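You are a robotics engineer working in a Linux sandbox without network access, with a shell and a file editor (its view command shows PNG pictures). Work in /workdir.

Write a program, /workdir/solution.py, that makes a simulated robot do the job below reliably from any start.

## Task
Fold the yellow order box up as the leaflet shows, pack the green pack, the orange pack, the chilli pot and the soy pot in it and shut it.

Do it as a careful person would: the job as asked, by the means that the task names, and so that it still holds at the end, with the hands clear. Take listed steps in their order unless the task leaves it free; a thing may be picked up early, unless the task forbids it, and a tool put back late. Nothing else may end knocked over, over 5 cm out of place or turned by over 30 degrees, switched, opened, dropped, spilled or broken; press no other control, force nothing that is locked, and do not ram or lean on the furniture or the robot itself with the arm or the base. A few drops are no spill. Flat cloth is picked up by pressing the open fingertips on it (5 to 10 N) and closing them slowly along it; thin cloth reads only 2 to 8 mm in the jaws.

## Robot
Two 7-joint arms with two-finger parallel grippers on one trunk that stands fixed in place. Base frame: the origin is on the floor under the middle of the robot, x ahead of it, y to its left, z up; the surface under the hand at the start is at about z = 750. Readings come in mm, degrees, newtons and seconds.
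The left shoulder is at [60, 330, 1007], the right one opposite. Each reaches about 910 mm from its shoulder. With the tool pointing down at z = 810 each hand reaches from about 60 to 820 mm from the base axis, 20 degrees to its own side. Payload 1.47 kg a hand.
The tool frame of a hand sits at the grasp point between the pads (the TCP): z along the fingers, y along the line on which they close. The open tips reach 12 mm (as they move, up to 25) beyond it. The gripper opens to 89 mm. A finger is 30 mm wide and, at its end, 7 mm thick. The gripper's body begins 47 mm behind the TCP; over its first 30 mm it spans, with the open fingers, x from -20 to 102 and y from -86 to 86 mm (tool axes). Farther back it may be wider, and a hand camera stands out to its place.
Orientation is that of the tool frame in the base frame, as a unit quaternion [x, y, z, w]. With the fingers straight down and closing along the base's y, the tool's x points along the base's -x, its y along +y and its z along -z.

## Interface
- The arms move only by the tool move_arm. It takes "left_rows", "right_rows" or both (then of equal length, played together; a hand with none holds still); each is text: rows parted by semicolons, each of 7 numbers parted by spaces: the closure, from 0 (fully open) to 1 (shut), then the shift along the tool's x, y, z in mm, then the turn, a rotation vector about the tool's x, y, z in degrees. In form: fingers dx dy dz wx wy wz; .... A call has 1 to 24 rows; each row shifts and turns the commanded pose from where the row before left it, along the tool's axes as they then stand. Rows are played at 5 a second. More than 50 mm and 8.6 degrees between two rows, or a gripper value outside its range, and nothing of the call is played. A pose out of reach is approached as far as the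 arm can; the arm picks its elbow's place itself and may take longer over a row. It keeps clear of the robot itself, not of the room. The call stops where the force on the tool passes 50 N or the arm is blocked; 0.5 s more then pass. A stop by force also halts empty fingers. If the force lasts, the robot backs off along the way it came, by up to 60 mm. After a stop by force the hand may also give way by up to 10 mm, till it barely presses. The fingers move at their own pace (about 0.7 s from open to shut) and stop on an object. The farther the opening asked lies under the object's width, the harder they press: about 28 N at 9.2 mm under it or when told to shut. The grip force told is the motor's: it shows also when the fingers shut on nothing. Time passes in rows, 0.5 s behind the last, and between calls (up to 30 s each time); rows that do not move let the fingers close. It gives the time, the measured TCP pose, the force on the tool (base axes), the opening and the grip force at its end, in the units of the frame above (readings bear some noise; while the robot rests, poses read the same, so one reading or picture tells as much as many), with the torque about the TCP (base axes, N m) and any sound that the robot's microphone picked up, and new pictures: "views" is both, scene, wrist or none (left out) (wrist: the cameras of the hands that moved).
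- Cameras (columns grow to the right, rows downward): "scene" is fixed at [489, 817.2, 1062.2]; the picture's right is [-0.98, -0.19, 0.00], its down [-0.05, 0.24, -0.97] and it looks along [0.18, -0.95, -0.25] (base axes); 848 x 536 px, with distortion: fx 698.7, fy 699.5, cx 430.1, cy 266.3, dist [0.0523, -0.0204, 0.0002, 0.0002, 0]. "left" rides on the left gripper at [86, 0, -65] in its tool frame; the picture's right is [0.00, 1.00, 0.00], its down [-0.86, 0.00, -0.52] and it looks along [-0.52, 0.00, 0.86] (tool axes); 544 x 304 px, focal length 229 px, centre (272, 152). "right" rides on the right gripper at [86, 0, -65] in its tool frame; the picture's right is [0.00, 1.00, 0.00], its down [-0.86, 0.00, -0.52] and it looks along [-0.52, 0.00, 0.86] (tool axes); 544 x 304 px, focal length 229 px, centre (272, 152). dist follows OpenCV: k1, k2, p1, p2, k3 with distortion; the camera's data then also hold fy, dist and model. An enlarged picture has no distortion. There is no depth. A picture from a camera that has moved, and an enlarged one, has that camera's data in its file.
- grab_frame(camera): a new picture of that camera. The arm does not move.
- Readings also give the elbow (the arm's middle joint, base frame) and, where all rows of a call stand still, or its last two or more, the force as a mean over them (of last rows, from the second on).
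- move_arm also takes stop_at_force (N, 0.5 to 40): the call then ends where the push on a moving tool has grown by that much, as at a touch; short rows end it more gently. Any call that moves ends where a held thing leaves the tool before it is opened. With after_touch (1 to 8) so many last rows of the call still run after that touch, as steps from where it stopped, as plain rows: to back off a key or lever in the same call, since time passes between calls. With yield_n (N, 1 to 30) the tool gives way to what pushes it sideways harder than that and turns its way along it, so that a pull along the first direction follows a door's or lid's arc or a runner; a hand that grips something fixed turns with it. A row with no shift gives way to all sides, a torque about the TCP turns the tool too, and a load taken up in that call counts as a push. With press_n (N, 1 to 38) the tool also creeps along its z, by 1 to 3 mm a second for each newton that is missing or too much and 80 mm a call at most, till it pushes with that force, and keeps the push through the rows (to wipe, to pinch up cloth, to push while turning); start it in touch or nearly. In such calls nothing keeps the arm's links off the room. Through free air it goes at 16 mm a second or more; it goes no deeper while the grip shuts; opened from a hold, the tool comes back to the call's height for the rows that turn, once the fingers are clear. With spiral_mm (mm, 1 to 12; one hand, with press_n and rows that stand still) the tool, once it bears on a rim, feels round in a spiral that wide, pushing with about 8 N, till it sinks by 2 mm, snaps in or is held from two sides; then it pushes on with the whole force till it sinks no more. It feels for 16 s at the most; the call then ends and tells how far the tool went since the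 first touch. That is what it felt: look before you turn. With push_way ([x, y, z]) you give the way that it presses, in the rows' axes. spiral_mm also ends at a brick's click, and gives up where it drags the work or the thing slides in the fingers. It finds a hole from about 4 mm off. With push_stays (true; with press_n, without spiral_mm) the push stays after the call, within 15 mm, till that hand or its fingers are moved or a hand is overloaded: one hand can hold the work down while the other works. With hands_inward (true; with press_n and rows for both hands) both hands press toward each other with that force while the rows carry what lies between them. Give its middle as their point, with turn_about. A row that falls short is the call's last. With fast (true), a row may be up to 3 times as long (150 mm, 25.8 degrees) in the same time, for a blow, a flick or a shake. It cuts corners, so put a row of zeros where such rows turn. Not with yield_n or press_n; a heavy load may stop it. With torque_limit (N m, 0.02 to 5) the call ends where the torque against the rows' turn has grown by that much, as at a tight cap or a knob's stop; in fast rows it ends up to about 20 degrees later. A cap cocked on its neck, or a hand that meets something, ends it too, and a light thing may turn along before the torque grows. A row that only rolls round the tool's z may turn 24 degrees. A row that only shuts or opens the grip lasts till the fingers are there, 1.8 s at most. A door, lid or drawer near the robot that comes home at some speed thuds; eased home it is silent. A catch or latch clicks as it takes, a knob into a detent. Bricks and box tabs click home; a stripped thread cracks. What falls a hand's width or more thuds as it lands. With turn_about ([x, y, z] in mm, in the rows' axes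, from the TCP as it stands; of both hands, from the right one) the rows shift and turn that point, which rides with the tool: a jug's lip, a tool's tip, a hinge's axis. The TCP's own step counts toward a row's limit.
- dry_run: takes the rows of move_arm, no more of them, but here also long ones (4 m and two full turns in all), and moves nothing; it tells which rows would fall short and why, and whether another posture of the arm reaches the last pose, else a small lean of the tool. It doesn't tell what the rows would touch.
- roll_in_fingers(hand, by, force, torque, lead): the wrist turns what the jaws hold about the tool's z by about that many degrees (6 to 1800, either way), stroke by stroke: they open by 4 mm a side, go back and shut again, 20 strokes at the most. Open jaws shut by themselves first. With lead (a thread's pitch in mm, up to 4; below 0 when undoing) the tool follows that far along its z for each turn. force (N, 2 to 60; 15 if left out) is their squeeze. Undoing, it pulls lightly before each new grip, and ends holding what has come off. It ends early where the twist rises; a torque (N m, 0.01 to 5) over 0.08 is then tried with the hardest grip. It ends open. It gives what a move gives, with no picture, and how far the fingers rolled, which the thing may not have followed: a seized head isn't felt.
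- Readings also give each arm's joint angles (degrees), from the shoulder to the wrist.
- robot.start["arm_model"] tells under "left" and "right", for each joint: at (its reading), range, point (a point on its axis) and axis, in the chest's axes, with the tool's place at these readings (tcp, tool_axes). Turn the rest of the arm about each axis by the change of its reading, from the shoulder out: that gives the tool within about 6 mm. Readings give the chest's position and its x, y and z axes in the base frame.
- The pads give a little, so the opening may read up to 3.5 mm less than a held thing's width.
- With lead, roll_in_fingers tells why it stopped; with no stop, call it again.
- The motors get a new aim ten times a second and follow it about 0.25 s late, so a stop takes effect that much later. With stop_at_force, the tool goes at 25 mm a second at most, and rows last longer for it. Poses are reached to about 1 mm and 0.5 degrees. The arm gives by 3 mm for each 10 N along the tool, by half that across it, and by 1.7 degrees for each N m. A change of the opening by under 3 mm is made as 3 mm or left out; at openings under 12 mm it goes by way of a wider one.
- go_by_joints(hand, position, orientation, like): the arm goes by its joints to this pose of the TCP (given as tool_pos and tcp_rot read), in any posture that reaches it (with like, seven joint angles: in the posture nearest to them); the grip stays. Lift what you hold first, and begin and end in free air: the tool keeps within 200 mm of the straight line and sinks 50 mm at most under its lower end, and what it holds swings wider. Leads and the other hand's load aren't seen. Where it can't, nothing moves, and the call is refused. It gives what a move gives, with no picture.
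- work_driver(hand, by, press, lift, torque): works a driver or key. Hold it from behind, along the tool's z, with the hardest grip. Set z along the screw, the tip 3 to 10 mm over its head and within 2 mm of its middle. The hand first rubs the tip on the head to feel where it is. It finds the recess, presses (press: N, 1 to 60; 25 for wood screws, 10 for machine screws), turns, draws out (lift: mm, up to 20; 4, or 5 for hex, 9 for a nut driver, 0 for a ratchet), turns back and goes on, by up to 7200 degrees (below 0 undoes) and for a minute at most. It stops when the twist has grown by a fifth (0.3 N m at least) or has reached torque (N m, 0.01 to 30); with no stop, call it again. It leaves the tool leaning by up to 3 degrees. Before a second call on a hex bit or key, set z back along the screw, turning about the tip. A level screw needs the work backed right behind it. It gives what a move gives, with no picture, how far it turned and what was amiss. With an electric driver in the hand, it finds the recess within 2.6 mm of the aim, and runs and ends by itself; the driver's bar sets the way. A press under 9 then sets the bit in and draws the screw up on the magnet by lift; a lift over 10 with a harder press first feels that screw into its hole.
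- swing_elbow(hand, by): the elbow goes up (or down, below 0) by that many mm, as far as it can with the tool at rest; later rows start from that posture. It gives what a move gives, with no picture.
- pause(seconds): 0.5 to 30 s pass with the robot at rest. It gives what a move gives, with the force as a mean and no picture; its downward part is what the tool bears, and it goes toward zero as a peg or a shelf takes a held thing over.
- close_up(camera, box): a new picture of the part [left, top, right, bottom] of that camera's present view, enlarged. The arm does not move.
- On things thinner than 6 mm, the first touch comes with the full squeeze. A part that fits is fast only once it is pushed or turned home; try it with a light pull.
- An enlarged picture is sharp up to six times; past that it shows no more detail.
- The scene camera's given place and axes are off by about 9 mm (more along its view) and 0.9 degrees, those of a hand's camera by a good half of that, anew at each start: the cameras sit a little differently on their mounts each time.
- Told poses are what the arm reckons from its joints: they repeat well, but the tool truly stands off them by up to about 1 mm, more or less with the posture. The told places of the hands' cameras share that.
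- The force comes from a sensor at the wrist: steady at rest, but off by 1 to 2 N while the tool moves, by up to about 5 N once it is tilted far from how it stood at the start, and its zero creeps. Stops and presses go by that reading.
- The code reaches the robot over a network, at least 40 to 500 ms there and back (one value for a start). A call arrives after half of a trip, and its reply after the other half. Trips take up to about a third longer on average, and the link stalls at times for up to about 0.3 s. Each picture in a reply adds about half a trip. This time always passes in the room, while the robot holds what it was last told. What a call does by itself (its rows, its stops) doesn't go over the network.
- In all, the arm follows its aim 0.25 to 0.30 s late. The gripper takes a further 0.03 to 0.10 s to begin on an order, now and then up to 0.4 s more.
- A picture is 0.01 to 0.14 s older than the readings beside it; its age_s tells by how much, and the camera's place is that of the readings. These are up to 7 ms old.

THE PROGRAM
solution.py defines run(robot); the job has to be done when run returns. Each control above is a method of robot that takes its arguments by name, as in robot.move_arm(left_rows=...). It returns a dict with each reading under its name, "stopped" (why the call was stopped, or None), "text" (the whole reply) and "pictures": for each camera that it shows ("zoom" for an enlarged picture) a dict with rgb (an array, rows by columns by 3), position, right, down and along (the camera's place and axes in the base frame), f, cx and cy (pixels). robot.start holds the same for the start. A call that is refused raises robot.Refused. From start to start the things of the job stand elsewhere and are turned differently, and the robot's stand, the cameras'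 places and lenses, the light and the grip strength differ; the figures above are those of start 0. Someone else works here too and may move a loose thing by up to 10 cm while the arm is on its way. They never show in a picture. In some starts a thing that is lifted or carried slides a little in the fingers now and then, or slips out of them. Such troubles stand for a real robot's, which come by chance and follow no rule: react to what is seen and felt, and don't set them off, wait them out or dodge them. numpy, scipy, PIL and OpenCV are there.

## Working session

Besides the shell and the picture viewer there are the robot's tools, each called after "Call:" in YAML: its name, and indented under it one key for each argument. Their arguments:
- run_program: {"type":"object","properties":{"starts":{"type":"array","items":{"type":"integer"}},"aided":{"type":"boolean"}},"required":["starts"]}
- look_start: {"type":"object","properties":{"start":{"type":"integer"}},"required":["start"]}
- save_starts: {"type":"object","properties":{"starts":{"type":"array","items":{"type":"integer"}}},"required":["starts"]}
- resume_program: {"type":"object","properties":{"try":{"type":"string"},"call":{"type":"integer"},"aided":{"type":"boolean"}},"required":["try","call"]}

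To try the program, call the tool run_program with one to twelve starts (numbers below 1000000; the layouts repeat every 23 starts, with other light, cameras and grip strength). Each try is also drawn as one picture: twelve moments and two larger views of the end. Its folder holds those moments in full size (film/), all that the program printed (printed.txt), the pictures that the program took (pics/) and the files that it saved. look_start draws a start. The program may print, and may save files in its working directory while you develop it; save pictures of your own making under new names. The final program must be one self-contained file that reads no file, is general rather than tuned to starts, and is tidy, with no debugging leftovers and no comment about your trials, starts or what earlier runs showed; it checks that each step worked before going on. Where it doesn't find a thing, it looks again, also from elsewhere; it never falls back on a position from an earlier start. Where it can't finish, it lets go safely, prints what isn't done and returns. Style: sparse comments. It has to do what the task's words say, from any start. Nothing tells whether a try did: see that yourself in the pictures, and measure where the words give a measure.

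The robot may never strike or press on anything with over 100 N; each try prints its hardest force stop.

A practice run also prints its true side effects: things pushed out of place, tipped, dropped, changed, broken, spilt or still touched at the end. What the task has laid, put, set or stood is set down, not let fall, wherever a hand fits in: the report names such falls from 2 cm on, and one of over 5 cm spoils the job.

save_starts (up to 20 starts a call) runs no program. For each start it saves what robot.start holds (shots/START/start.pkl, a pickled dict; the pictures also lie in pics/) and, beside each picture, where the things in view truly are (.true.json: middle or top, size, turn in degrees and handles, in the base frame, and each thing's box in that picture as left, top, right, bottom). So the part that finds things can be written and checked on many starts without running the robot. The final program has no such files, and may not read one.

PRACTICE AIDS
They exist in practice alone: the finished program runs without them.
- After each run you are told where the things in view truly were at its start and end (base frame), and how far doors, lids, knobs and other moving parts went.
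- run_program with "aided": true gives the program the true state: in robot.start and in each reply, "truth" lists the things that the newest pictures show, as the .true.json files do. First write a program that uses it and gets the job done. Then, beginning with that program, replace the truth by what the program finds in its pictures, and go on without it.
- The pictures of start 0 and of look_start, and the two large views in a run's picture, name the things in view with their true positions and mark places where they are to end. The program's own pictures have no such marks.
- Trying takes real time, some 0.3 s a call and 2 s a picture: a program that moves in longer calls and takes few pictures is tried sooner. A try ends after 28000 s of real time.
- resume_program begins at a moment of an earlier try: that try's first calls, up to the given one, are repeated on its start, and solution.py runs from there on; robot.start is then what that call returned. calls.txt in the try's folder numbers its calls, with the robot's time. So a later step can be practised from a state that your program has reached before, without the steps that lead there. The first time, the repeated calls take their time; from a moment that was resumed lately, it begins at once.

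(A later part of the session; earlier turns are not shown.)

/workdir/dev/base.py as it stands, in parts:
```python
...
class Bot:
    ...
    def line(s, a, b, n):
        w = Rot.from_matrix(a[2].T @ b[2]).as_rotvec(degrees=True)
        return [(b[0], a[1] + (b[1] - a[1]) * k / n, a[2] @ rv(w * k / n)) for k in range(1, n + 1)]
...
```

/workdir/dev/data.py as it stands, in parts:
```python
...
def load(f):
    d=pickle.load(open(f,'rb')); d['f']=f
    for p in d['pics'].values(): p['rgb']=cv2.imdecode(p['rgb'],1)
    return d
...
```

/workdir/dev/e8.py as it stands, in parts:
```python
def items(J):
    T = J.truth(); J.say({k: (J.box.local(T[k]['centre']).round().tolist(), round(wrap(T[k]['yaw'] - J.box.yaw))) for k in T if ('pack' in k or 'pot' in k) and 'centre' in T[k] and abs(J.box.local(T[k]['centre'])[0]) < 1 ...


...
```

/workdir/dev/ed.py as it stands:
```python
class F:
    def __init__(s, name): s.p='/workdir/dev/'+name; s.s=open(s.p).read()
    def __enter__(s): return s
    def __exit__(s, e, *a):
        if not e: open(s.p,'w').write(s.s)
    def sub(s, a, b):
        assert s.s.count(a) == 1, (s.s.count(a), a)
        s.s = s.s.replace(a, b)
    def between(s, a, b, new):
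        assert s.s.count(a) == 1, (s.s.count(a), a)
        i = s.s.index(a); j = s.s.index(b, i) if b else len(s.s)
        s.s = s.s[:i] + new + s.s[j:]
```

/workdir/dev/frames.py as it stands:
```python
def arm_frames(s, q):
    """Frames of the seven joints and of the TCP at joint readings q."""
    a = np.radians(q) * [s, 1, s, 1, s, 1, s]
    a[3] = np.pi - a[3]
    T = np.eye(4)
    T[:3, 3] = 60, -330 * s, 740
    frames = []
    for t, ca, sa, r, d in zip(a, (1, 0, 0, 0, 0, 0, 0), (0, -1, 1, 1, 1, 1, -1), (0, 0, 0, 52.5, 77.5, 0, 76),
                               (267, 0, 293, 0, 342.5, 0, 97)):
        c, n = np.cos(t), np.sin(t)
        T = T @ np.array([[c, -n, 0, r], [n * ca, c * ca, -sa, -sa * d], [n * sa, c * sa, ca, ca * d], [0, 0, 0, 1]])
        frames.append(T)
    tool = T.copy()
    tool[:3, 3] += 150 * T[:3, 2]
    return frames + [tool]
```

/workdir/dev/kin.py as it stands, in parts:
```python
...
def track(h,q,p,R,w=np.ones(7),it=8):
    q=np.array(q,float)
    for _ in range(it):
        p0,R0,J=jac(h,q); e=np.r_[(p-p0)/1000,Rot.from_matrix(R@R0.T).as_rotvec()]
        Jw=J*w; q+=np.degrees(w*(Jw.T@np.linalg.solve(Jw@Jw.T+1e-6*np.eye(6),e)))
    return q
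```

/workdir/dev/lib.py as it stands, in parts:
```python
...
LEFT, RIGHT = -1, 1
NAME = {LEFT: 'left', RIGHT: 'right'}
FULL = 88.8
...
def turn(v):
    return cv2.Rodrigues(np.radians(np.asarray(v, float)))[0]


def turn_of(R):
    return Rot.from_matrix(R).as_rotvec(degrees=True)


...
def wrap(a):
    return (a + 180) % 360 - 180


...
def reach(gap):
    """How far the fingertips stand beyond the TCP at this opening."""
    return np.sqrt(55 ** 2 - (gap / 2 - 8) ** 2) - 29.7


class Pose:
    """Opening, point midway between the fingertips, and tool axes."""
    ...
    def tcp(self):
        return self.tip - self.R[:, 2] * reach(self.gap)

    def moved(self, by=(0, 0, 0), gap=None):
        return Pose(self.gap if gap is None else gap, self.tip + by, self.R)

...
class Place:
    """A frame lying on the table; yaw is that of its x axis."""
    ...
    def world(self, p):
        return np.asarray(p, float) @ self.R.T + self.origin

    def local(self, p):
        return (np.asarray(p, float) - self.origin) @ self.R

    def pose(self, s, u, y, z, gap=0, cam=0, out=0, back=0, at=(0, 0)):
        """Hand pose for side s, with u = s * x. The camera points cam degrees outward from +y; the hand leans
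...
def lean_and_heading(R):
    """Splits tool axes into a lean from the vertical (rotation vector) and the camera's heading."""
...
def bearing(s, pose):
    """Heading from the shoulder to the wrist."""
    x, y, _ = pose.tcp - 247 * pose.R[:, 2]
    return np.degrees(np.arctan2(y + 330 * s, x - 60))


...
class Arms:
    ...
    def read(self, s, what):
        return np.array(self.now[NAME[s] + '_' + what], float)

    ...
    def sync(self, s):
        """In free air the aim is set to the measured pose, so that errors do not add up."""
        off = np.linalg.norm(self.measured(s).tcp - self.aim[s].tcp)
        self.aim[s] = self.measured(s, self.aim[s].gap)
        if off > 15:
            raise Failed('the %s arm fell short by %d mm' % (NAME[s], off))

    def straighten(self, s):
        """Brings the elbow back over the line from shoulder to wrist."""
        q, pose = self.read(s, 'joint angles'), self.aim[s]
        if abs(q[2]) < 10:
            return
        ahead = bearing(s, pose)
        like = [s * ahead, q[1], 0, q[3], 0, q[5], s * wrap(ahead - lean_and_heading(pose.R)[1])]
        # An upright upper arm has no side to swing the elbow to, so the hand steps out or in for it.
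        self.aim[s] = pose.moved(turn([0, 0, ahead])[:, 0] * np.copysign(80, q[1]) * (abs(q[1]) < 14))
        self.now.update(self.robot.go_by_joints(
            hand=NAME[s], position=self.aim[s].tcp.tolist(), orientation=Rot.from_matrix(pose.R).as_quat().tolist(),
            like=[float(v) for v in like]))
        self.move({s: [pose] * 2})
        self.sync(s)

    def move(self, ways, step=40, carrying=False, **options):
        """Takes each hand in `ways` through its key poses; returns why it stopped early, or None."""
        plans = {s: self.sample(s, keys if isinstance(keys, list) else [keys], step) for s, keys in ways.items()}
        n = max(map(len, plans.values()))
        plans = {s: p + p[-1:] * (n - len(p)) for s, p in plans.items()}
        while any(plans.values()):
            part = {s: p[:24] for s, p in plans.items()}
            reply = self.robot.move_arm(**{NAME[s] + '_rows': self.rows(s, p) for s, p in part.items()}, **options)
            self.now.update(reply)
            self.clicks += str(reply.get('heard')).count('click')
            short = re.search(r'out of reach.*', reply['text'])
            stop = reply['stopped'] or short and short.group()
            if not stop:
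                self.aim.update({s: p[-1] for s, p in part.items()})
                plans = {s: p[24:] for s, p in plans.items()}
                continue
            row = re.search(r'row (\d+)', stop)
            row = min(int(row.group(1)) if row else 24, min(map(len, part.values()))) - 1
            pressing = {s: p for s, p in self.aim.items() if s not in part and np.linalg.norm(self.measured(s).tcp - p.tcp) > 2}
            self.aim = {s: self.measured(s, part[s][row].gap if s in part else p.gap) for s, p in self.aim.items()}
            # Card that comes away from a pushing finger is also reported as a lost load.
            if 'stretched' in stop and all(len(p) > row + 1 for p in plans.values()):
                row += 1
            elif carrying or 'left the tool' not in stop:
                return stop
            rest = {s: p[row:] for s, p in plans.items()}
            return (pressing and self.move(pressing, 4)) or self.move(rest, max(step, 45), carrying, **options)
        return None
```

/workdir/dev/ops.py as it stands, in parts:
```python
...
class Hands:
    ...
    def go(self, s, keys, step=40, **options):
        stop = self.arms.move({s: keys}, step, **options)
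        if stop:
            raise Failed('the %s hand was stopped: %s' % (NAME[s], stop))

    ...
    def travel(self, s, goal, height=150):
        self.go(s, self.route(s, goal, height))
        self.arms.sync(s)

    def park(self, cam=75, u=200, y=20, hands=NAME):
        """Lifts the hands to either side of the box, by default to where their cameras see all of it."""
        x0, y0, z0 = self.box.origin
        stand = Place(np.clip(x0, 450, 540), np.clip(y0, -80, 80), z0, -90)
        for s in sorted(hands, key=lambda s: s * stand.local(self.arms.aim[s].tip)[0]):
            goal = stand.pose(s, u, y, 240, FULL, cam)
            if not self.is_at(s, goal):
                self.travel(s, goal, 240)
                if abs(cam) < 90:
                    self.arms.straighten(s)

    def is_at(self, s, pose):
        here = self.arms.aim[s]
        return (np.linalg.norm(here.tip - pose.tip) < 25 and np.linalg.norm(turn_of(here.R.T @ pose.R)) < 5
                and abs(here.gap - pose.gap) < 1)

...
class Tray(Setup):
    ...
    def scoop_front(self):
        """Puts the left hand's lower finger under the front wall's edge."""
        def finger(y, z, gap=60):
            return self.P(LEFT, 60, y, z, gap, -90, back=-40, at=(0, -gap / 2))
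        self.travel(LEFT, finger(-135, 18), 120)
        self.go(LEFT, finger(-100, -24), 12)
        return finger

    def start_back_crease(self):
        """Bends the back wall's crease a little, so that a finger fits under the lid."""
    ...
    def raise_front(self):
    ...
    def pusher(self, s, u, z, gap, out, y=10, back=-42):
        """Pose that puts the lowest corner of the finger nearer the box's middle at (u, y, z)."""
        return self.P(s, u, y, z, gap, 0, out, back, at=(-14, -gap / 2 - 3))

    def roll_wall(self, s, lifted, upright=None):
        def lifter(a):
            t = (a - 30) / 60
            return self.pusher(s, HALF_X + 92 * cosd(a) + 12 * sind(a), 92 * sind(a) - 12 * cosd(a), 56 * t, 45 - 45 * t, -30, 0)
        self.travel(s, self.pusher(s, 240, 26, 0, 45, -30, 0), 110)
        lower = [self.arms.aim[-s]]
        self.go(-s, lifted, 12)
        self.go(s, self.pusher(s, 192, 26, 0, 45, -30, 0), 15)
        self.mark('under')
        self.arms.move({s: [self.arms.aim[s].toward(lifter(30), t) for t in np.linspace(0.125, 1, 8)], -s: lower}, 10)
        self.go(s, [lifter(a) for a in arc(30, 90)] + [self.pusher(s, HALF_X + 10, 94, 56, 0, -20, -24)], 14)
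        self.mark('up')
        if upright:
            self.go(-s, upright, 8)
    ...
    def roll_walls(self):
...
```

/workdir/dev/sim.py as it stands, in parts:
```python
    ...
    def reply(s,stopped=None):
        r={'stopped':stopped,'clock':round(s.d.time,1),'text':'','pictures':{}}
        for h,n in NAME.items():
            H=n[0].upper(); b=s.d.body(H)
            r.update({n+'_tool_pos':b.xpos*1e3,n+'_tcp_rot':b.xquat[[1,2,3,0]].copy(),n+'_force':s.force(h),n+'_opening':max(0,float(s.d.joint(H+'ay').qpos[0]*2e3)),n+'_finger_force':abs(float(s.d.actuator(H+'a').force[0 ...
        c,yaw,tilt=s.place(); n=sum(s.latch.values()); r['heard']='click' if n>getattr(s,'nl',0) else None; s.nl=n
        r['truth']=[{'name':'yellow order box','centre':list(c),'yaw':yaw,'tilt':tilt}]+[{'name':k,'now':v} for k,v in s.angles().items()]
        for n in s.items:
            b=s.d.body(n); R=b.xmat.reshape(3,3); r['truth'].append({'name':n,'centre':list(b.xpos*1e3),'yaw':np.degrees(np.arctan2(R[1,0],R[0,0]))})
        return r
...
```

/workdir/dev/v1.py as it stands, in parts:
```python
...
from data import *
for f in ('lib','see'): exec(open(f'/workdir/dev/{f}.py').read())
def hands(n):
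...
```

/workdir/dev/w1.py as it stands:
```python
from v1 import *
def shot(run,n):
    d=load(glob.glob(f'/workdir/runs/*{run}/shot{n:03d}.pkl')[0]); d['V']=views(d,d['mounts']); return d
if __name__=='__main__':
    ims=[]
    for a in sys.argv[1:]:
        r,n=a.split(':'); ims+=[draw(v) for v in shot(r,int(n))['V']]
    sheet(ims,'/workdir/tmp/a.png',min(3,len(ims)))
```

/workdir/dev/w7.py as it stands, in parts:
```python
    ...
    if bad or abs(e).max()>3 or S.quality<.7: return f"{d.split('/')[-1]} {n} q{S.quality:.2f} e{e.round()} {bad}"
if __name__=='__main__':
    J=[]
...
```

```bash
cd /workdir && grep -c SOUND runs/038_start15/log.txt; for s in 10 11 13 21 7 8 9; do grep -E '^[0-9]+ (150|pressed|latched)|SOUND' runs/038_start$s/log.txt | sed 's/|.*//; s/[LR][fb]e=[0-9]*//g; s/[LR]outer=[0-9]*//; s/front=[0-9]*//' | tr -s ' \n' ' ' | cut -c1-420; echo; done; python3 - <<'E'
import cv2,numpy as np,glob
fs=sorted(glob.glob('runs/038_start15/pics/*scene.png')); print(fs[-5:], sorted(glob.glob('runs/038_start15/film/*'))[-3:])
a=[cv2.imread(f) for f in fs[-4:-1]]+[cv2.imread(sorted(glob.glob('runs/038_start15/film/*.png'))[-1])]
a=[cv2.resize(cv2.resize(x,(848,536))[170:430,230:620],None,fx=1.5,fy=1.5) for x in a]
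cv2.imwrite('tmp/a.png',np.vstack([np.hstack(a[:2]),np.hstack(a[2:])]))
E
```

```text
0
228 150: Rtop=94 Rinner=63 back=85 SOUND 230 click, click 233 pressed 13: Rinner=87 back=87 235 latched 2 after 0: 248 150: Linner=57 Ltop=103 SOUND 250 click, click 253 pressed 13: Linner=92 Ltop=89 255 latched 2 after 0: 

261 150: Rinner=90 Rtop=69 back=82 SOUND 266 click, click 267 pressed 9: Rinner=92 Rtop=88 back=85 269 latched 2 after 0: 282 150: Linner=54 Ltop=104 287 pressed 11: Linner=102 Ltop=75 SOUND 288 click, click 290 latched 2 after 1: Linner=88 Ltop=93 

241 150: Rinner=79 Rtop=80 SOUND 245 click, click 246 pressed 13: Rinner=92 Rtop=88 248 latched 2 after 0: 261 150: Linner=56 Ltop=103 266 pressed 11: Linner=102 Ltop=75 SOUND 267 click, click 269 latched 2 after 1: Linner=83 Ltop=96 

247 150: Rinner=88 Rtop=73 SOUND 251 click, click 252 pressed 11: Rinner=91 Rtop=88 254 latched 2 after 0: 267 150: Ltop=103 Linner=56 SOUND 271 click, click 273 pressed 11: Ltop=96 Linner=83 275 latched 2 after 0: 

264 150: Rinner=65 Rtop=93 SOUND 266 click, click 269 pressed 13: Rinner=92 Rtop=88 271 latched 2 after 0: 284 150: Linner=57 Ltop=103 SOUND 286 click, click 288 pressed 13: Linner=91 Ltop=89 290 latched 2 after 0: 

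262 150: Rinner=64 Rtop=94 268 pressed 9: Rinner=104 Rtop=74 back=86 SOUND 269 click, click 271 latched 2 after 1: Rinner=84 Rtop=95 284 150: Linner=53 Ltop=103 291 pressed 7: Linner=102 Ltop=74 SOUND 292 click, click 294 latched 2 after 1: Linner=84 Ltop=96 

269 150: Rinner=62 Rtop=97 back=85 SOUND 271 click, click 273 pressed 13: Rinner=92 Rtop=89 back=87 275 latched 2 after 0: Rinner=90 288 150: Linner=58 Ltop=103 SOUND 290 click, click 292 pressed 13: Linner=92 Ltop=89 Rtop=91 294 latched 2 after 0: 

['runs/038_start15/pics/272_scene.png', 'runs/038_start15/pics/276_scene.png', 'runs/038_start15/pics/282_scene.png', 'runs/038_start15/pics/289_scene.png', 'runs/038_start15/pics/290_scene.png'] ['runs/038_start15/film/09_573s.png', 'runs/038_start15/film/10_595s.png', 'runs/038_start15/film/11_629s.png']
```

```bash
cd /workdir/dev && cat > kfake.py <<'E'
# kinematics-only robot for checking postures
import sys; sys.path.insert(0,'/workdir/dev')
import kin
for f in ('lib','see','ops','job'): exec(open(f'/workdir/dev/{f}.py').read())
exec(open('/workdir/dev/frames.py').read())
def ik(s,p):
    b=bearing(s,p); q0=np.array([s*b,-10,0,60,0,70,s*wrap(b-lean_and_heading(p.R)[1])])
    def f(x):
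        T=arm_frames(s,np.insert(x,2,0))[-1]; return np.r_[T[:3,3]-p.tcp,5*turn_of(T[:3,:3].T@p.R)]
    return np.insert(least_squares(f,np.delete(q0,2)).x,2,0)
class K:
    def __init__(r,poses,w=np.ones(7)):
        r.q={s:ik(s,p) for s,p in poses.items()}; r.p={s:(p.tcp,p.R,p.gap) for s,p in poses.items()}; r.H={s:[] for s in NAME}; r.w=w; r.start=r.reply()
    def reply(r):
        d=dict(stopped=None,text='',heard='click click')
        for s,n in NAME.items():
            p,R,g=r.p[s]; d.update({n+'_tool_pos':p,n+'_tcp_rot':Rot.from_matrix(R).as_quat(),n+'_opening':max(g,6),n+'_joint angles':r.q[s],n+'_force':[0,0,0],n+'_finger_force':0})
        return d
    def move_arm(r,**a):
        for s,n in NAME.items():
            for row in a.get(n+'_rows','').split(';'):
                if not row: continue
                v=np.array(row.split(),float); p,R,_=r.p[s]
                for t in (.5,1):
                    r.q[s]=kin.track(n,r.q[s],p+R@v[1:4]*t,R@turn(v[4:]*t),r.w,3); r.H[s].append(np.r_[r.q[s],arm_frames(s,r.q[s])[3][:3,3]])
                r.p[s]=(p+R@v[1:4],R@turn(v[4:]),FULL*(1-v[0]))
        return r.reply()
    def go_by_joints(r,hand,position,orientation,like):
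        s=LEFT if hand=='left' else RIGHT; R=Rot.from_quat(orientation).as_matrix(); p=Pose(0,position,R); p=p.moved(R[:,2]*reach(0))
        r.q[s]=ik(s,p); r.p[s]=(np.array(position),R,r.p[s][2]); return r.reply()
class J(Job):
    def __init__(j,x,y,yaw=-90,w=np.ones(7),show=print):
        st=Place(np.clip(x,450,540),np.clip(y,-80,80),750,-90)
        super().__init__(K({s:st.pose(s,200,20,240,FULL,75) for s in NAME},w)); j.box=Place(x,y,750,yaw); j.show=show
    def bear_down(j,s,f): j.go(s,j.arms.aim[s].moved([0,0,750-j.arms.aim[s].tip[2]]),4)
    def mark(j,t,*a):
        if t.startswith('press '): return
        R=j.robot; o=t[:12].ljust(12)
        for s in NAME:
            H=np.array(R.H[s] or [np.r_[R.q[s],0,0,0]]); R.H[s]=R.H[s][-1:]
            o+=' | %4d,%4d,%4d,%4d'%tuple(R.q[s][[2,4,5,6]])+' min6 %3d max7 %3d z %4d'%(H[:,5].min(),abs(H[:,6]).max(),H[:,9].min())+(' y %d'%H[:,8].min() if s>0 else '')
        j.show(o)
if __name__=='__main__':
    for x,y in ((530,36),(331,62)):
        j=J(x,y); j.start_back_crease(); j.park(); j.raise_front(); j.park(hands=[LEFT]); j.mark('park')
    j=J(530,-18,-92); j.roll_walls()
E
python3 kfake.py; cd ..; for r in 036_start16 036_start19 037_start2 038_start10 038_start13 038_start12; do echo $r; grep -E '^[0-9]+ (lifted|front pushed|pressed)' runs/$r/log.txt | sed 's/:.*| J/ /; s/Ry.* z/z/; s/ t .*//' | tr '\n' ';'; grep -B3 'raising the front' runs/$r/log.txt | grep -o 'at \[.*\] -[0-9]* ' | tail -1 | cut -c1-22; done
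```

```text
lifted       |   74, -66,  18,  -2 min6 -32 max7  90 z 1132 |   10,  -9,  52,  35 min6  52 max7  96 z 1163 y -300
front pushed |   40,-105,  27,  33 min6   5 max7  90 z 1268 |   10,  -8,  43,  37 min6  43 max7  97 z 1163 y -300
park         |   -2,   0,  69,  85 min6  14 max7  89 z 1275 |   10,  -8,  43,  37 min6  43 max7  37 z 1212 y -238
lifted       |   24, -31,  24, -15 min6  -2 max7  89 z 1174 |    7,  -5,  35,  48 min6  35 max7 104 z 1253 y -317
front pushed |   68, -48,  -2,  17 min6  -2 max7  90 z 1079 |    8,  -4,  30,  51 min6  30 max7 105 z 1253 y -318
park         |   -3,   0,  68,  85 min6  -2 max7  90 z 1188 |    8,  -4,  30,  51 min6  30 max7  51 z 1274 y -241
gripped      |    2, 136,  26, -23 min6  19 max7 116 z 1277 |    9,  35,  85, -15 min6  69 max7  87 z 1162 y -379
under        |    2, 127,  34, -13 min6  26 max7  23 z 1277 |   13,  57,  50, -48 min6  50 max7  50 z 1170 y -379
up           |    2, 136,  26, -23 min6  26 max7  23 z 1277 |    9, -31,  18,  51 min6  18 max7  51 z 1261 y -363
150          |    3,  68,  36,  54 min6  23 max7  54 z 1266 |    5, -55,  14,  78 min6  14 max7  78 z 1275 y -310
pressed 13   |    3,  68,  36,  54 min6  36 max7  54 z 1266 |   -3,-115,  19, 139 min6  12 max7 139 z 1262 y -283
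latched 6 af |    3,  68,  36,  54 min6  36 max7  54 z 1266 |    2, -53,  13,  76 min6  11 max7 139 z 1262 y -282
under        |   -2,  61,  54, -48 min6  36 max7  99 z 1251 |    9, -35,  20,  59 min6  13 max7  76 z 1277 y -299
up           |  -12, -27,  17,  48 min6  17 max7  48 z 1253 |    3, -54,  13,  77 min6  13 max7  77 z 1277 y -299
150          |  -14, -37,  10,  64 min6  10 max7  64 z 1269 |    3, -54,  13,  77 min6  13 max7  77 z 1277 y -282
pressed 13   |  -73, -60, -29, 114 min6 -29 max7 118 z 1143 |    3, -54,  13,  77 min6  13 max7  77 z 1277 y -282
latched 6 af |  -69,-114, -40, 160 min6 -40 max7 160 z 1143 |    3, -54,  13,  77 min6  13 max7  77 z 1277 y -282
036_start16
143 lifted  51,-72,29,3 12,-11,49,33 z 1250 1182;164 front pushed  32,-98,30,30 11,-9,41,34 z 1259 1223;262 pressed 13  11,66,32,56 -7,-116,16,139 z 1264 1261;281 pressed 13  -35,-114,6,147 0,-53,12,75 z 1242 1274;at [534. -21.] -90 
036_start19
136 lifted  47,-70,28,2 4,-3,48,28 z 1252 1183;157 front pushed  29,-97,29,30 4,-3,40,30 z 1260 1225;256 pressed 9  4,69,34,54 -9,-117,15,139 z 1265 1260;277 pressed 13  -72,-64,-24,116 0,-51,11,72 z 1160 1274;at [533. -20.] -90 
037_start2
128 lifted  88,-46,9,-15 10,-10,53,35 z 1178 1161;149 front pushed  56,-106,35,30 9,-8,43,36 z 1256 1210;248 pressed 11  9,67,35,51 -16,-106,14,134 z 1273 1251;269 pressed 13  -18,-123,12,147 -1,-47,15,73 z 1263 1266;at [532.  34.] -89 
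038_start10
112 lifted  26,-63,27,4 6,-5,43,30 z 1274 1214;133 front pushed  23,-94,30,37 7,-5,36,31 z 1274 1247;233 pressed 13  22,76,27,51 18,-119,24,138 z 1281 1275;253 pressed 13  5,-109,24,137 19,-64,14,84 z 1273 1286;at [479. -16.] -88 :  
038_start13
123 lifted  51,-63,24,2 8,-6,43,32 z 1261 1215;144 front pushed  40,-98,32,36 8,-6,36,34 z 1269 1247;246 pressed 13  19,73,29,52 20,-117,25,138 z 1278 1275;266 pressed 11  0,-111,22,138 22,-65,15,87 z 1271 1286;at [482. -20.] -90 
038_start12
137 lifted  113,-48,14,-12 17,-16,49,38 z 1160 1185;161 front pushed  24,-98,26,31 17,-14,41,38 z 1265 1227;262 pressed 9  3,68,36,53 -7,-114,17,138 z 1266 1263;284 pressed 7  -75,-62,-31,118 0,-52,12,76 z 1133 1277;at [527. -19.] -92 :  
```

```bash
cd /workdir/dev && cat > k1.py <<'E'
from kfake import *
for x,y in ((530,36),(331,62)):
    j=J(x,y); j.mark=lambda *a:0; j.start_back_crease(); j.park(hands=[LEFT]); H=np.array(j.robot.H[LEFT]); print(len(H))
    for r in H[::9]: print(r.round().astype(int))
E
python3 k1.py
```

```text
212
[  11    4    0  106    0   70   86  134  316 1295]
[  14   -1    3  112    0   69   75  107  316 1301]
[  15   -3    3  114    0   69   40   96  317 1302]
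[  18   -5    4  115    0   69    6   86  318 1303]
[  20   -6    4  117    0   69  -29   78  319 1304]
[  24  -15    5  128   -5   58  -51   36  336 1304]
[  21  -31   19  150  -24   33  -33  -49  352 1283]
[ -21  -22   58  157  -60    7    8   -4  258 1289]
[ -60  -54   94  152  -64  -26   31  -13   96 1176]
[ -68  -61  100  149  -57  -31   28    9   70 1142]
[ -65  -49   94  148  -70  -23   31   14  105 1196]
[ -62  -22   90  145  -81    0   26   55  208 1279]
[ -51  -11   79  144  -72   10   11   72  263 1297]
[ -46   -6   73  140  -65   14    0   85  284 1300]
[ -46   -6   73  140  -63   14   -2   85  283 1300]
[ -42  -17   72  149  -63    5    5   41  245 1292]
[ -17  -23   51  158  -54    6   -1  -10  265 1289]
[  22  -39   10  158  -30   29  -36  -75  376 1268]
[  31  -19   -6  132   -9   56  -58   24  358 1301]
[  28   -8   -7  119   -1   69  -36   72  331 1304]
[  25   -6   -7  117   -1   69   -1   82  326 1304]
[  23   -4   -6  115    0   69   34   93  323 1303]
[  21   -1   -6  112    0   69   69  104  319 1301]
[  19    4   -8  106    1   70   85  133  313 1295]
212
[   9  -12    0  123    0   68   84   53  331 1305]
[  15  -23    2  133    1   70   75   -6  346 1297]
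[  23  -28   -1  137   -1   71   44  -24  367 1290]
[  32  -33   -4  140   -2   73   14  -35  395 1282]
[  42  -37   -7  142   -5   75  -15  -36  426 1272]
[  50  -48   -4  150  -12   71  -33  -53  472 1243]
[  56  -64   21  163  -16   66  -17  -90  521 1179]
[  55  -53   38  179  -15   42    3  -86  483 1217]
[  23  -37   66  180  -28   15   23 -104  347 1255]
[  -3  -40   85  178  -34    0   27 -120  268 1236]
[  20  -38   59  180  -32   13   16 -105  342 1255]
[  32  -43   42  179  -28   22    4 -103  390 1249]
[  33  -46   33  177  -28   26   -5 -106  404 1243]
[  29  -45   27  173  -29   26  -12 -103  395 1247]
[  29  -45   27  173  -29   26  -13 -103  394 1248]
[  40  -49   33  178  -24   30   -4 -106  430 1233]
[  58  -60   33  181  -15   46   -2  -87  510 1192]
[  61  -82   19  170  -18   75  -21  -93  569 1096]
[  52  -56  -11  154  -18   74  -37  -65  506 1212]
[  45  -42  -15  144  -10   77  -21  -42  451 1259]
[  35  -36  -11  141   -7   74    8  -40  413 1275]
[  26  -30   -7  138   -4   72   39  -28  381 1287]
[  19  -24   -3  134   -1   70   71   -8  356 1296]
[  13  -12   -4  123   -1   68   85   54  335 1305]
```

```bash
cd /workdir && python3 -c "
import pickle; s=pickle.load(open('shots/0/start.pkl','rb')); m=s['arm_model']; print(list(m.keys())); l=m['left']; print({k:(v if k!='joints' else v[:3]) for k,v in l.items()} if isinstance(l,dict) else l[:2]); print([k for k in s if 'chest' in k], s['chest position'])"; grep -h -B4 'turning the ears' runs/038_start9/log.txt | cut -c1-60
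```

```text
['left', 'right']
{'at': [60.83, -22.04, -21.97, 117.76, -8.07, 82.79, -138.47], 'range': [[-175.0, 175.0], [-116.0, 118.0], [-175.0, 175.0], [-3.0, 181.0], [-175.0, 175.0], [-95.0, 178.0], [-175.0, 175.0]], 'point': [[60.0, 330.0, 0.0], [60.0, 330.0, 0.0], [6.4, 426.0, 271.6], [45.5, 396.2, 289.9], [315.1, 173.7, 323.6], [315.1, 173.7, 323.6], [372.2, 123.3, 226.8]], 'axis': [[0.0, 0.0, -1.0], [0.8732, 0.4874, 0.0], [0.1829, -0.3277, -0.9269], [0.6407, 0.7548, -0.1404], [-0.7451, 0.6554, 0.1236], [0.6604, 0.7509, -0.0012], [-0.0006, 0.0021, 1.0]], 'slides': [False, False, False, False, False, False, False], 'tcp': [372.3, 123.0, 77.0], 'tool_axes': [[-1.0, -0.0035, -0.0006], [-0.0035, 1.0, -0.0021], [0.0006, -0.0021, -1.0]]}
['chest position', 'chest axes'] [-0.0, 0.0, 1007.1]
182 SURVEY q 0.91 at [336. -19.] -93 front 52/54 back 96/96 
STOP 186 stopped in row 6 (right hand): the held thing left 
STOP 188 stopped in row 4 (right hand): the held thing left 
194 SURVEY q 0.88 at [460. -24.] -90 front 55/55 back 72/73 
## turning the ears in
```

```bash
cd /workdir && python3 -c "
import pickle,numpy as np
P=np.array([pickle.load(open(f'shots/{i}/start.pkl','rb'))['chest position'] for i in range(40)]); print(P.min(0),P.max(0))"
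cd dev && python3 - <<'E'
import sys; sys.path.insert(0,'.')
from ed import F
with F('lib.py') as f:
    f.between("    def straighten(self, s):","    def move(self, ways",'''    def posture(self, s, pose, twist):
        """Joint angles for the pose with the upper arm twisted that far; 0 has the elbow in line with the wrist."""
        model = self.robot.start['arm_model'][NAME[s]]
        def misses(rest):
            R, t = np.eye(3), np.array(self.robot.start['chest position'], float)
            for angle, point, axis in zip(np.insert(rest, 2, twist) - model['at'], model['point'], model['axis']):
                fold = turn(np.multiply(axis, angle))
                R, t = R @ fold, t + R @ (point - fold @ point)
            return np.r_[R @ model['tcp'] + t - pose.tcp, 5 * turn_of(model['tool_axes'] @ R.T @ pose.R)]
        ahead = bearing(s, pose)
        rest = least_squares(misses, [s * ahead, 0, 110, 0, 70, s * wrap(ahead - lean_and_heading(pose.R)[1])]).x
        return np.insert(rest, 2, twist).tolist()

    def jump(self, s, pose, twist=0):
        """Goes by the joints; on straight rows the elbow drifts, and can draw the wrist into its stretched posture."""
        self.now.update(self.robot.go_by_joints(hand=NAME[s], position=pose.tcp.tolist(), like=self.posture(s, pose, twist),
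                                                orientation=Rot.from_matrix(pose.R).as_quat().tolist()))
        self.aim[s] = pose
        self.sync(s)

    def straighten(self, s):
        """Brings the elbow back in line. An upright upper arm has no side to swing it to, so the hand steps out or in."""
        (_, tilt, twist, *_), pose = self.read(s, 'joint angles'), self.aim[s]
        if abs(twist) > 10:
            self.jump(s, pose.moved(turn([0, 0, bearing(s, pose)])[:, 0] * np.copysign(80, tilt) * (abs(tilt) < 14)))
            self.move({s: [pose] * 2})
            self.sync(s)

''')
with F('kfake.py') as f:
    f.sub("r.start=r.reply()","r.start={**pickle.load(open('/workdir/shots/0/start.pkl','rb')),**r.reply()}")
    f.sub("import kin\n","import kin,pickle\n")
    f.sub("r.q[s]=ik(s,p); r.p[s]=(np.array(position)","q=kin.track(hand,like,np.array(position),R); assert abs(q-like).max()<2,(q,like); r.jumps.append((s,r.q[s],q)); r.q[s]=q; r.p[s]=(np.array(position)")
    f.sub("r.w=w;","r.w=w; r.jumps=[];")
E
cat > k2.py <<'E'
from kfake import *
np.set_printoptions(linewidth=200,suppress=True)
def stats(j,s):
    H=np.array(j.robot.H[s]); j.robot.H[s]=j.robot.H[s][-1:]; return '%3d..%3d m6 %3d M4 %3d M7 %3d y %4d z %4d'%(H[:,2].min(),H[:,2].max(),H[:,5].min(),H[:,3].max(),abs(H[:,6]).max(),H[:,8].min(),H[:,9].min())
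for x,y in ((330,-20),(330,62),(400,20),(470,-20),(470,62),(540,-20),(540,62)):
    j=J(x,y); j.mark=lambda *a:0
    def scoop():
        def finger(y, z, gap=60): return j.P(LEFT, 60, y, z, gap, -90, back=-40, at=(0, -gap / 2))
        j.go(LEFT,j.arms.aim[LEFT].moved(gap=60)); j.arms.jump(LEFT,finger(-135,130)); j.go(LEFT,[finger(-135,18),finger(-100,-24)],12); return finger
    j.scoop_front=scoop
    j.start_back_crease(); a=stats(j,LEFT); j.park(); b=stats(j,LEFT)
    s,q0,q1=j.robot.jumps[0]; tips=np.array([arm_frames(s,q0+t*(q1-q0))[-1][:3,3] for t in np.linspace(0,1,11)])
    j.raise_front(); c=stats(j,LEFT); j.park(hands=[LEFT]); d=stats(j,LEFT)
    print(x,y,q1.round(),'dev',(tips-np.linspace(tips[0],tips[-1],11))[5].round(),'\n   ',a,'|',b,'\n   ',c,'|',d)
E
python3 k2.py
```

```text
[-2.0000e-01 -2.0000e-01  1.0068e+03] [2.0000e-01 3.0000e-01 1.0072e+03]
330 -20 [ 87. -27.   0. 158. -49.  58.  27.] dev [  1. -24.  -6.] 
    -12..  0 m6  38 M4 168 M7  95 y  251 z 1255 | -33..  0 m6  60 M4 168 M7 107 y  325 z 1228 
     -9..  0 m6  35 M4 160 M7  95 y  251 z 1292 | -31..  0 m6  46 M4 159 M7 107 y  325 z 1270
330 62 [ 88. -52.   0. 173. -45.  65.  20.] dev [-21. -38.   5.] 
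    -15..  2 m6  36 M4 182 M7  84 y  308 z 1111 | -38..  2 m6  68 M4 182 M7 101 y  331 z 1111 
    -10..  2 m6  32 M4 176 M7  84 y  308 z 1232 | -34..  0 m6  47 M4 176 M7  99 y  331 z 1207
400 20 [ 68. -34.   0. 164. -54.  47.  15.] dev [12. -3.  0.] 
    -10..  3 m6  32 M4 174 M7  90 y  266 z 1232 | -31..  0 m6  48 M4 174 M7  99 y  329 z 1204 
     -6..  3 m6  27 M4 165 M7  90 y  266 z 1280 | -28..  0 m6  35 M4 163 M7 100 y  329 z 1263
470 -20 [ 57. -18.   0. 153. -61.  38.  15.] dev [29. 17.  0.] 
     -6..  1 m6  27 M4 161 M7  94 y  235 z 1278 | -29..  0 m6  34 M4 161 M7 100 y  319 z 1268 
     -5..  1 m6  24 M4 153 M7  94 y  235 z 1278 | -24..  0 m6  30 M4 149 M7 100 y  308 z 1295
470 62 [ 46. -34.  -0. 166. -60.  32.   3.] dev [27. 20.  7.] 
     -7..  6 m6  19 M4 173 M7  83 y  276 z 1251 | -29..  0 m6  28 M4 173 M7  90 y  328 z 1212 
      0..  6 m6  20 M4 166 M7  83 y  276 z 1280 | -25..  3 m6  22 M4 162 M7  91 y  328 z 1265
540 -20 [ 46.  -9.   0. 145. -65.  31.  10.] dev [39. 27.  6.] 
     -4..  0 m6  23 M4 152 M7  91 y  229 z 1264 | -33..  0 m6  25 M4 152 M7  92 y  278 z 1261 
     -4..  0 m6  20 M4 145 M7  91 y  229 z 1264 | -28..  0 m6  25 M4 141 M7  93 y  282 z 1261
540 62 [ 34. -21.  -0. 157. -68.  23.   3.] dev [43. 37. 13.] 
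     -6..  3 m6  15 M4 161 M7  82 y  269 z 1277 | -33..  0 m6  16 M4 161 M7  84 y  303 z 1265 
     -1..  3 m6  16 M4 156 M7  82 y  269 z 1277 | -30..  0 m6  18 M4 152 M7  85 y  304 z 1270
```

```bash
cd /workdir/dev && python3 - <<'E'
import sys; sys.path.insert(0,'.')
from ed import F
with F('ops.py') as f:
    f.sub('''        self.travel(LEFT, finger(-135, 18), 120)
        self.go(LEFT, finger(-100, -24), 12)
''','''        self.go(LEFT, self.arms.aim[LEFT].moved(gap=60))
        self.arms.jump(LEFT, finger(-135, 130))
        self.travel(LEFT, finger(-135, 18), 0)
        self.go(LEFT, finger(-100, -24), 12)
''')
    f.sub('''        self.travel(s, self.pusher(s, 240, 26, 0, 45, -30, 0), 110)
''','''        self.travel(s, self.pusher(s, 240, 110, 0, 45, UP_Y, 0), 110)
        if TW is not None: self.arms.jump(s, self.arms.aim[s], TW)
        self.travel(s, self.pusher(s, 240, 26, 0, 45, -30, 0), 110)
''')
E
cat > k3.py <<'E'
import kfake; from kfake import *
for tw,uy in ((None,-30),(0,-30),(15,-30),(30,-30),(15,70),(30,70)):
  kfake.TW,kfake.UP_Y=tw,uy; print(tw,uy)
  for x,y in ((470,-20),(470,62),(540,-20),(540,62)):
    j=J(x,y); j.mark=lambda *a:0; j.roll_walls(); o=''
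    for s in NAME:
        H=np.array(j.robot.H[s]); i=H[:,5].argmin(); o+=' | %3d..%3d m6 %3d (J2 %d J3 %d) M7 %3d y %4d'%(H[:,2].min(),H[:,2].max(),H[:,5].min(),H[i,1],H[i,2],abs(H[:,6]).max(),(-s*H[:,8]).max())
    print('  ',x,y,o,[(round(a[1]),round(a[2]),round(b[1])) for s,a,b in j.robot.jumps])
E
python3 k3.py
```

```text
None -30
   470 -20  | -18..  9 m6  13 (J2 11 J3 -8) M7 141 y  366 |  -5.. 22 m6  13 (J2 8 J3 16) M7 141 y  353 []
   470 62  | -30.. 10 m6   7 (J2 5 J3 -5) M7 150 y  380 |   0.. 11 m6  18 (J2 14 J3 3) M7 135 y  339 []
   540 -20  | -90..  9 m6 -51 (J2 56 J3 -80) M7 165 y  342 | -12.. 16 m6   8 (J2 17 J3 -10) M7 141 y  387 []
   540 62  | -91..  6 m6 -42 (J2 43 J3 -77) M7 153 y  359 | -21.. 23 m6  12 (J2 24 J3 -18) M7 131 y  366 []
0 -30
   470 -20  | -18.. 19 m6  14 (J2 -6 J3 2) M7 138 y  364 |  -5.. 28 m6  14 (J2 8 J3 21) M7 140 y  359 [(3, -5, 3), (2, -19, 2)]
   470 62  | -30.. 40 m6  10 (J2 -2 J3 38) M7 141 y  375 |  -2.. 10 m6  18 (J2 14 J3 1) M7 136 y  340 [(1, 1, 1), (6, -31, 5)]
   540 -20  | -48..  9 m6  -1 (J2 30 J3 -48) M7 147 y  349 | -34.. 16 m6   1 (J2 22 J3 -34) M7 148 y  386 [(15, 13, 14), (13, -4, 13)]
   540 62  | -28..  6 m6   0 (J2 17 J3 -28) M7 151 y  382 | -61.. 19 m6 -11 (J2 47 J3 -61) M7 117 y  363 [(13, 19, 12), (17, -13, 16)]
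15 -30
   470 -20  | -18.. 35 m6  14 (J2 -6 J3 2) M7 136 y  364 |  -5.. 50 m6  14 (J2 -11 J3 37) M7 136 y  378 [(3, -5, 3), (2, -19, 2)]
   470 62  | -30..114 m6 -31 (J2 -42 J3 113) M7 110 y  395 |   0.. 23 m6  21 (J2 14 J3 16) M7 134 y  348 [(1, 1, 1), (6, -31, 6)]
   540 -20  | -16.. 18 m6  10 (J2 20 J3 -14) M7 137 y  375 | -10.. 18 m6   8 (J2 17 J3 -8) M7 140 y  391 [(15, 13, 15), (13, -4, 13)]
   540 62  | -13.. 18 m6   6 (J2 15 J3 -4) M7 143 y  408 | -27.. 19 m6  10 (J2 25 J3 -23) M7 132 y  363 [(13, 19, 13), (17, -13, 17)]
30 -30
   470 -20  | -18.. 51 m6  14 (J2 -6 J3 2) M7 134 y  383 |  -5..120 m6 -24 (J2 -40 J3 117) M7  89 y  398 [(3, -5, 4), (2, -19, 2)]
   470 62  | -30..124 m6 -30 (J2 -34 J3 124) M7 110 y  416 |   0.. 35 m6  21 (J2 -12 J3 29) M7 133 y  368 [(1, 1, 1), (6, -31, 6)]
   540 -20  |  -4.. 32 m6  14 (J2 19 J3 0) M7 133 y  403 |   0.. 32 m6  12 (J2 17 J3 4) M7 136 y  419 [(15, 13, 16), (13, -4, 15)]
   540 62  | -13.. 32 m6   9 (J2 15 J3 9) M7 138 y  436 | -10.. 32 m6  15 (J2 23 J3 -7) M7 129 y  386 [(13, 19, 14), (17, -13, 18)]
15 70
   470 -20  |  -4.. 34 m6  14 (J2 -6 J3 2) M7 136 y  366 |  -3.. 48 m6  14 (J2 -11 J3 36) M7 137 y  379 [(19, -3, 19), (18, 2, 18)]
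   470 62  | -10.. 80 m6   8 (J2 -5 J3 67) M7 133 y  394 |   0.. 24 m6  21 (J2 14 J3 16) M7 134 y  352 [(17, 2, 18), (21, -9, 21)]
   540 -20  | -15.. 19 m6  10 (J2 20 J3 -13) M7 136 y  377 |  -9.. 18 m6   8 (J2 17 J3 -8) M7 140 y  392 [(31, 14, 31), (30, 12, 30)]
   540 62  |  -7.. 18 m6   6 (J2 15 J3 -5) M7 143 y  409 | -25.. 20 m6  10 (J2 25 J3 -22) M7 131 y  368 [(30, 18, 29), (32, 4, 33)]
30 70
   470 -20  |  -4.. 52 m6  14 (J2 -6 J3 2) M7 134 y  388 |  -3..120 m6 -24 (J2 -40 J3 117) M7  89 y  402 [(19, -3, 21), (18, 2, 20)]
   470 62  | -10..124 m6 -30 (J2 -34 J3 124) M7 110 y  418 |   0.. 36 m6  21 (J2 -12 J3 30) M7 133 y  374 [(17, 2, 19), (21, -9, 23)]
   540 -20  |  -2.. 35 m6  14 (J2 19 J3 2) M7 133 y  409 |   0.. 34 m6  12 (J2 17 J3 7) M7 135 y  424 [(31, 14, 34), (30, 12, 33)]
   540 62  |  -7.. 34 m6  10 (J2 15 J3 10) M7 138 y  440 |  -7.. 35 m6  16 (J2 22 J3 -3) M7 129 y  394 [(30, 18, 32), (32, 4, 36)]
```

```bash
cd /workdir/dev && python3 - <<'E'
import sys; sys.path.insert(0,'.')
from ed import F
with F('ops.py') as f:
    f.sub('''        self.travel(s, self.pusher(s, 240, 110, 0, 45, UP_Y, 0), 110)
        if TW is not None: self.arms.jump(s, self.arms.aim[s], TW)
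''','')
E
cat > k3.py <<'E'
import kfake; from kfake import *
import itertools
P0=Place.pose
for o24,o33 in ((0,0),(-5,-5),(-8,-8),(-12,-12),(0,-8)):
  def pose(self,s,u,y,z,gap=0,cam=0,out=0,back=0,at=(0,0)):
      if back==-24: out+=o24
      return P0(self,s,u,y,z,gap,cam,out,back,at)
  Place.pose=pose
  if o24==0 and o33: continue
  print(o24)
  for x,y,yaw in ((470,-20,-93),(470,62,-87),(470,62,-93),(540,-20,-87),(540,-20,-93),(540,62,-93),(540,62,-87)):
    j=J(x,y,yaw); j.mark=lambda *a:0; j.roll_walls(); o=''
    for s in NAME:
        H=np.array(j.robot.H[s]); i=H[:,5].argmin(); o+=' | %3d..%3d m6 %3d (J2 %3d J3 %3d) M7 %3d end6 %3d'%(H[:,2].min(),H[:,2].max(),H[:,5].min(),H[i,1],H[i,2],abs(H[:,6]).max(),H[-1,5])
    print('  ',x,y,yaw,o)
E
python3 k3.py
```

```text
0
   470 -20 -93  | -19..  8 m6  10 (J2  12 J3 -16) M7 144 end6  22 |  -7.. 25 m6  15 (J2   7 J3  20) M7 140 end6  21
   470 62 -87  | -31.. 10 m6  10 (J2   4 J3   0) M7 147 end6  23 |  -3.. 10 m6  16 (J2  15 J3   0) M7 136 end6  22
   470 62 -93  | -29..  9 m6   4 (J2   7 J3 -12) M7 153 end6  20 |   0.. 12 m6  21 (J2  13 J3   6) M7 135 end6  26
   540 -20 -87  | -41.. 11 m6   4 (J2  26 J3 -40) M7 141 end6  22 | -19.. 18 m6   3 (J2  19 J3 -19) M7 144 end6  16
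   540 -20 -93  | -66..  7 m6 -23 (J2  51 J3 -66) M7 115 end6  19 |  -7.. 15 m6  11 (J2  16 J3  -6) M7 138 end6  19
   540 62 -93  | -66..  6 m6 -33 (J2  48 J3 -65) M7 105 end6  15 | -17.. 21 m6  15 (J2  23 J3 -13) M7 129 end6  24
   540 62 -87  | -47..  7 m6  -3 (J2  21 J3 -47) M7 155 end6  19 | -26.. 24 m6   7 (J2  26 J3 -23) M7 134 end6  20
-5
   470 -20 -93  | -19..  8 m6  14 (J2  13 J3 -15) M7 144 end6  28 |  -7.. 24 m6  21 (J2   9 J3  17) M7 140 end6  26
   470 62 -87  | -31.. 10 m6  15 (J2   5 J3   0) M7 147 end6  27 |  -1.. 10 m6  20 (J2  16 J3  -1) M7 136 end6  28
   470 62 -93  | -29..  9 m6  10 (J2   7 J3 -10) M7 153 end6  24 |   0.. 13 m6  25 (J2  15 J3   3) M7 135 end6  32
   540 -20 -87  | -32.. 11 m6   9 (J2  24 J3 -32) M7 139 end6  29 | -10.. 18 m6   9 (J2  19 J3 -10) M7 141 end6  21
   540 -20 -93  | -56..  7 m6  -9 (J2  36 J3 -56) M7 152 end6  24 |  -4.. 15 m6  16 (J2  17 J3  -3) M7 137 end6  24
   540 62 -93  | -91..  6 m6 -46 (J2  50 J3 -80) M7 157 end6 -41 | -14.. 21 m6  18 (J2  24 J3 -12) M7 129 end6  30
   540 62 -87  | -31..  7 m6   5 (J2  18 J3 -31) M7 151 end6  24 | -18.. 24 m6  11 (J2  25 J3 -17) M7 132 end6  26
-8
   470 -20 -93  | -19..  8 m6  16 (J2  14 J3 -15) M7 144 end6  31 |  -7.. 24 m6  23 (J2   9 J3  16) M7 141 end6  29
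   470 62 -87  | -31.. 10 m6  17 (J2   6 J3   0) M7 148 end6  30 |  -1.. 11 m6  21 (J2  16 J3   0) M7 136 end6  32
   470 62 -93  | -29..  9 m6  12 (J2   7 J3 -10) M7 153 end6  27 |   0.. 13 m6  27 (J2  16 J3   3) M7 135 end6  36
   540 -20 -87  | -30.. 11 m6  11 (J2  24 J3 -30) M7 138 end6  32 |  -7.. 18 m6  11 (J2  19 J3  -7) M7 140 end6  24
   540 -20 -93  | -54..  7 m6  -6 (J2  34 J3 -54) M7 151 end6  28 |  -2.. 15 m6  17 (J2  18 J3  -2) M7 137 end6  28
   540 62 -93  | -46..  6 m6  -3 (J2  23 J3 -46) M7 157 end6  23 | -12.. 21 m6  19 (J2  27 J3 -12) M7 129 end6  34
   540 62 -87  | -28..  7 m6   8 (J2  17 J3 -28) M7 150 end6  28 | -15.. 24 m6  13 (J2  25 J3 -15) M7 131 end6  30
-12
   470 -20 -93  | -19..  8 m6  17 (J2  14 J3 -15) M7 144 end6  36 |  -7.. 24 m6  24 (J2  10 J3  15) M7 141 end6  34
   470 62 -87  | -31.. 10 m6  17 (J2 -16 J3  -1) M7 148 end6  35 |   0.. 11 m6  22 (J2  17 J3   0) M7 136 end6  37
   470 62 -93  | -29..  9 m6  14 (J2   8 J3  -9) M7 153 end6  31 |   0.. 13 m6  28 (J2  16 J3   2) M7 135 end6  41
   540 -20 -87  | -27.. 11 m6  12 (J2  25 J3 -27) M7 137 end6  37 |  -5.. 18 m6  13 (J2  19 J3  -4) M7 140 end6  28
   540 -20 -93  | -44..  7 m6   0 (J2  29 J3 -44) M7 148 end6  32 |  -1.. 15 m6  18 (J2  18 J3  -1) M7 137 end6  33
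   540 62 -93  | -37..  6 m6   1 (J2  21 J3 -37) M7 156 end6  28 | -11.. 21 m6  19 (J2  27 J3 -11) M7 129 end6  40
   540 62 -87  | -25..  7 m6  10 (J2  17 J3 -25) M7 149 end6  32 | -13.. 24 m6  14 (J2  26 J3 -13) M7 131 end6  35
```

```bash
cd /workdir/dev && python3 - <<'E'
import sys; sys.path.insert(0,'.')
from ed import F
with F('ops.py') as f:
    f.sub('''        self.travel(s, self.pusher(s, 240, 26, 0, 45, -30, 0), 110)
''','''        self.travel(s, self.pusher(s, 240, 110, 0, 45, -30, 0), 110)
        # Far from the shoulder, the elbow has to stand out a little for the wrist to lean toward the robot.
        if self.arms.read(s, 'joint angles')[1] > 8:
            self.arms.jump(s, self.arms.aim[s], 24)
        self.travel(s, self.pusher(s, 240, 26, 0, 45, -30, 0), 0)
''')
    f.sub('''            if not self.is_at(s, goal):
                self.travel(s, goal, 240)
''','''            if self.arms.read(s, 'joint angles')[5] < 0:
                self.go(s, self.arms.aim[s].moved(stand.world([s * 280, -60, 280]) - self.arms.aim[s].tip, FULL))
                self.arms.jump(s, stand.pose(s, 280, -60, 280, FULL, 75))
            if not self.is_at(s, goal):
                self.travel(s, goal, 240)
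''')
E
cat > k3.py <<'E'
import kfake; from kfake import *
from w3 import clear,dense
for x,y,yaw in ((490,62,-93),(505,-20,-93),(505,62,-93),(505,-20,-87),(520,-20,-93),(520,62,-93),(520,-20,-87),(545,-20,-87),(545,-20,-93),(545,62,-93),(545,62,-87)):
    j=J(x,y,yaw); j.mark=lambda *a:0; j.roll_walls(); o=''
    for s in NAME:
        H=np.array(j.robot.H[s]); i=H[:,5].argmin(); o+=' | %3d..%3d m6 %3d (J2 %3d J3 %3d) M7 %3d end6 %3d y %d'%(H[:,2].min(),H[:,2].max(),H[:,5].min(),H[i,1],H[i,2],abs(H[:,6]).max(),H[-1,5],(-s*H[:,8]).max())
    print('  ',x,y,yaw,o,[round(a[1]) for s,a,b in j.robot.jumps])
# the unflip
for x,y,yaw in ((540,-20,-90),(540,62,-90),(530,-18,-92)):
    j=J(x,y,yaw); j.mark=lambda *a:0; jump=j.arms.jump; j.arms.jump=lambda *a:0; j.roll_walls(); j.arms.jump=jump; j.robot.H[LEFT]=[]; j.park(hands=[LEFT]); H=np.array(j.robot.H[LEFT])
    s,q0,q1=j.robot.jumps[0]; T=[arm_frames(s,q0+t*(q1-q0))[-1] for t in np.linspace(0,1,9)]
    print(q0.round(),q1.round(),H[:,5].min().round(),abs(H[:,6]).max().round(),[j.box.local(t[:3,3]).round().astype(int).tolist() for t in T])
E
python3 k3.py
```

```text
   490 62 -93  | -24.. 49 m6  10 (J2   0 J3  45) M7 137 end6  16 y 419 |  -3.. 10 m6  20 (J2  16 J3   1) M7 133 end6  25 y 337 [13]
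   505 -20 -93  | -11.. 27 m6  14 (J2  16 J3   7) M7 136 end6  18 y 389 |   0.. 16 m6  14 (J2  12 J3   6) M7 139 end6  20 y 368 [11]
   505 62 -93  | -20.. 36 m6   9 (J2  12 J3  21) M7 139 end6  15 y 422 |  -7.. 13 m6  19 (J2  18 J3  -2) M7 132 end6  25 y 344 [15]
   505 -20 -87  | -20.. 10 m6  12 (J2  15 J3 -17) M7 139 end6  24 y 352 |   0.. 29 m6  12 (J2  13 J3  15) M7 138 end6  16 y 405 [12]
   520 -20 -93  |  -8.. 27 m6  12 (J2  18 J3   0) M7 136 end6  18 y 392 |   0.. 13 m6  13 (J2  14 J3   0) M7 139 end6  19 y 375 [14]
   520 62 -93  | -16.. 28 m6   7 (J2  13 J3   9) M7 141 end6  15 y 426 | -12.. 16 m6  17 (J2  20 J3  -8) M7 131 end6  24 y 350 [17]
   520 -20 -87  | -27.. 10 m6  10 (J2  18 J3 -25) M7 139 end6  23 y 346 |   0.. 27 m6  10 (J2  15 J3   5) M7 139 end6  16 y 408 [15]
   545 -20 -87  |  -4.. 27 m6  15 (J2   3 J3   6) M7 132 end6  21 y 387 | -11.. 26 m6   5 (J2  19 J3 -11) M7 141 end6  16 y 413 [19, 10]
   545 -20 -93  | -16.. 26 m6   7 (J2  22 J3 -16) M7 138 end6  18 y 397 |   0.. 27 m6  13 (J2  17 J3   4) M7 135 end6  18 y 403 [12, 17]
   545 62 -93  | -10.. 26 m6   3 (J2  17 J3  -9) M7 144 end6  15 y 430 | -13.. 27 m6  16 (J2  23 J3  -9) M7 128 end6  24 y 371 [10, 21]
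   545 62 -87  | -13.. 27 m6  11 (J2  15 J3   7) M7 138 end6  16 y 420 | -25.. 26 m6   7 (J2  27 J3 -24) M7 133 end6  20 y 380 [18, 14]
[  91.   35. -111.  110. -135.  -64.  149.] [  9. -10.  -0. 116.  -0.  75.  84.] -64.0 152.0 [[-280, -65, 291], [-257, 32, 274], [-259, 111, 286], [-294, 162, 307], [-343, 176, 319], [-381, 154, 313], [-385, 102, 297], [-348, 29, 286], [-280, -60, 292]]
[  85.   25. -111.  111. -141.  -60.  142.] [ -2. -11.  -0. 117.  -0.  75.  73.] -60.0 143.0 [[-280, -65, 291], [-263, 33, 285], [-276, 110, 307], [-318, 153, 333], [-371, 158, 346], [-408, 129, 337], [-406, 78, 315], [-360, 13, 296], [-280, -60, 292]]
[  97.   30. -113.  111. -141.  -61.  151.] [  9. -12.  -0. 118.  -0.  75.  84.] -61.0 154.0 [[-278, -74, 291], [-248, 21, 276], [-249, 99, 290], [-283, 149, 314], [-335, 163, 326], [-375, 140, 320], [-381, 88, 303], [-346, 16, 290], [-278, -70, 292]]
```

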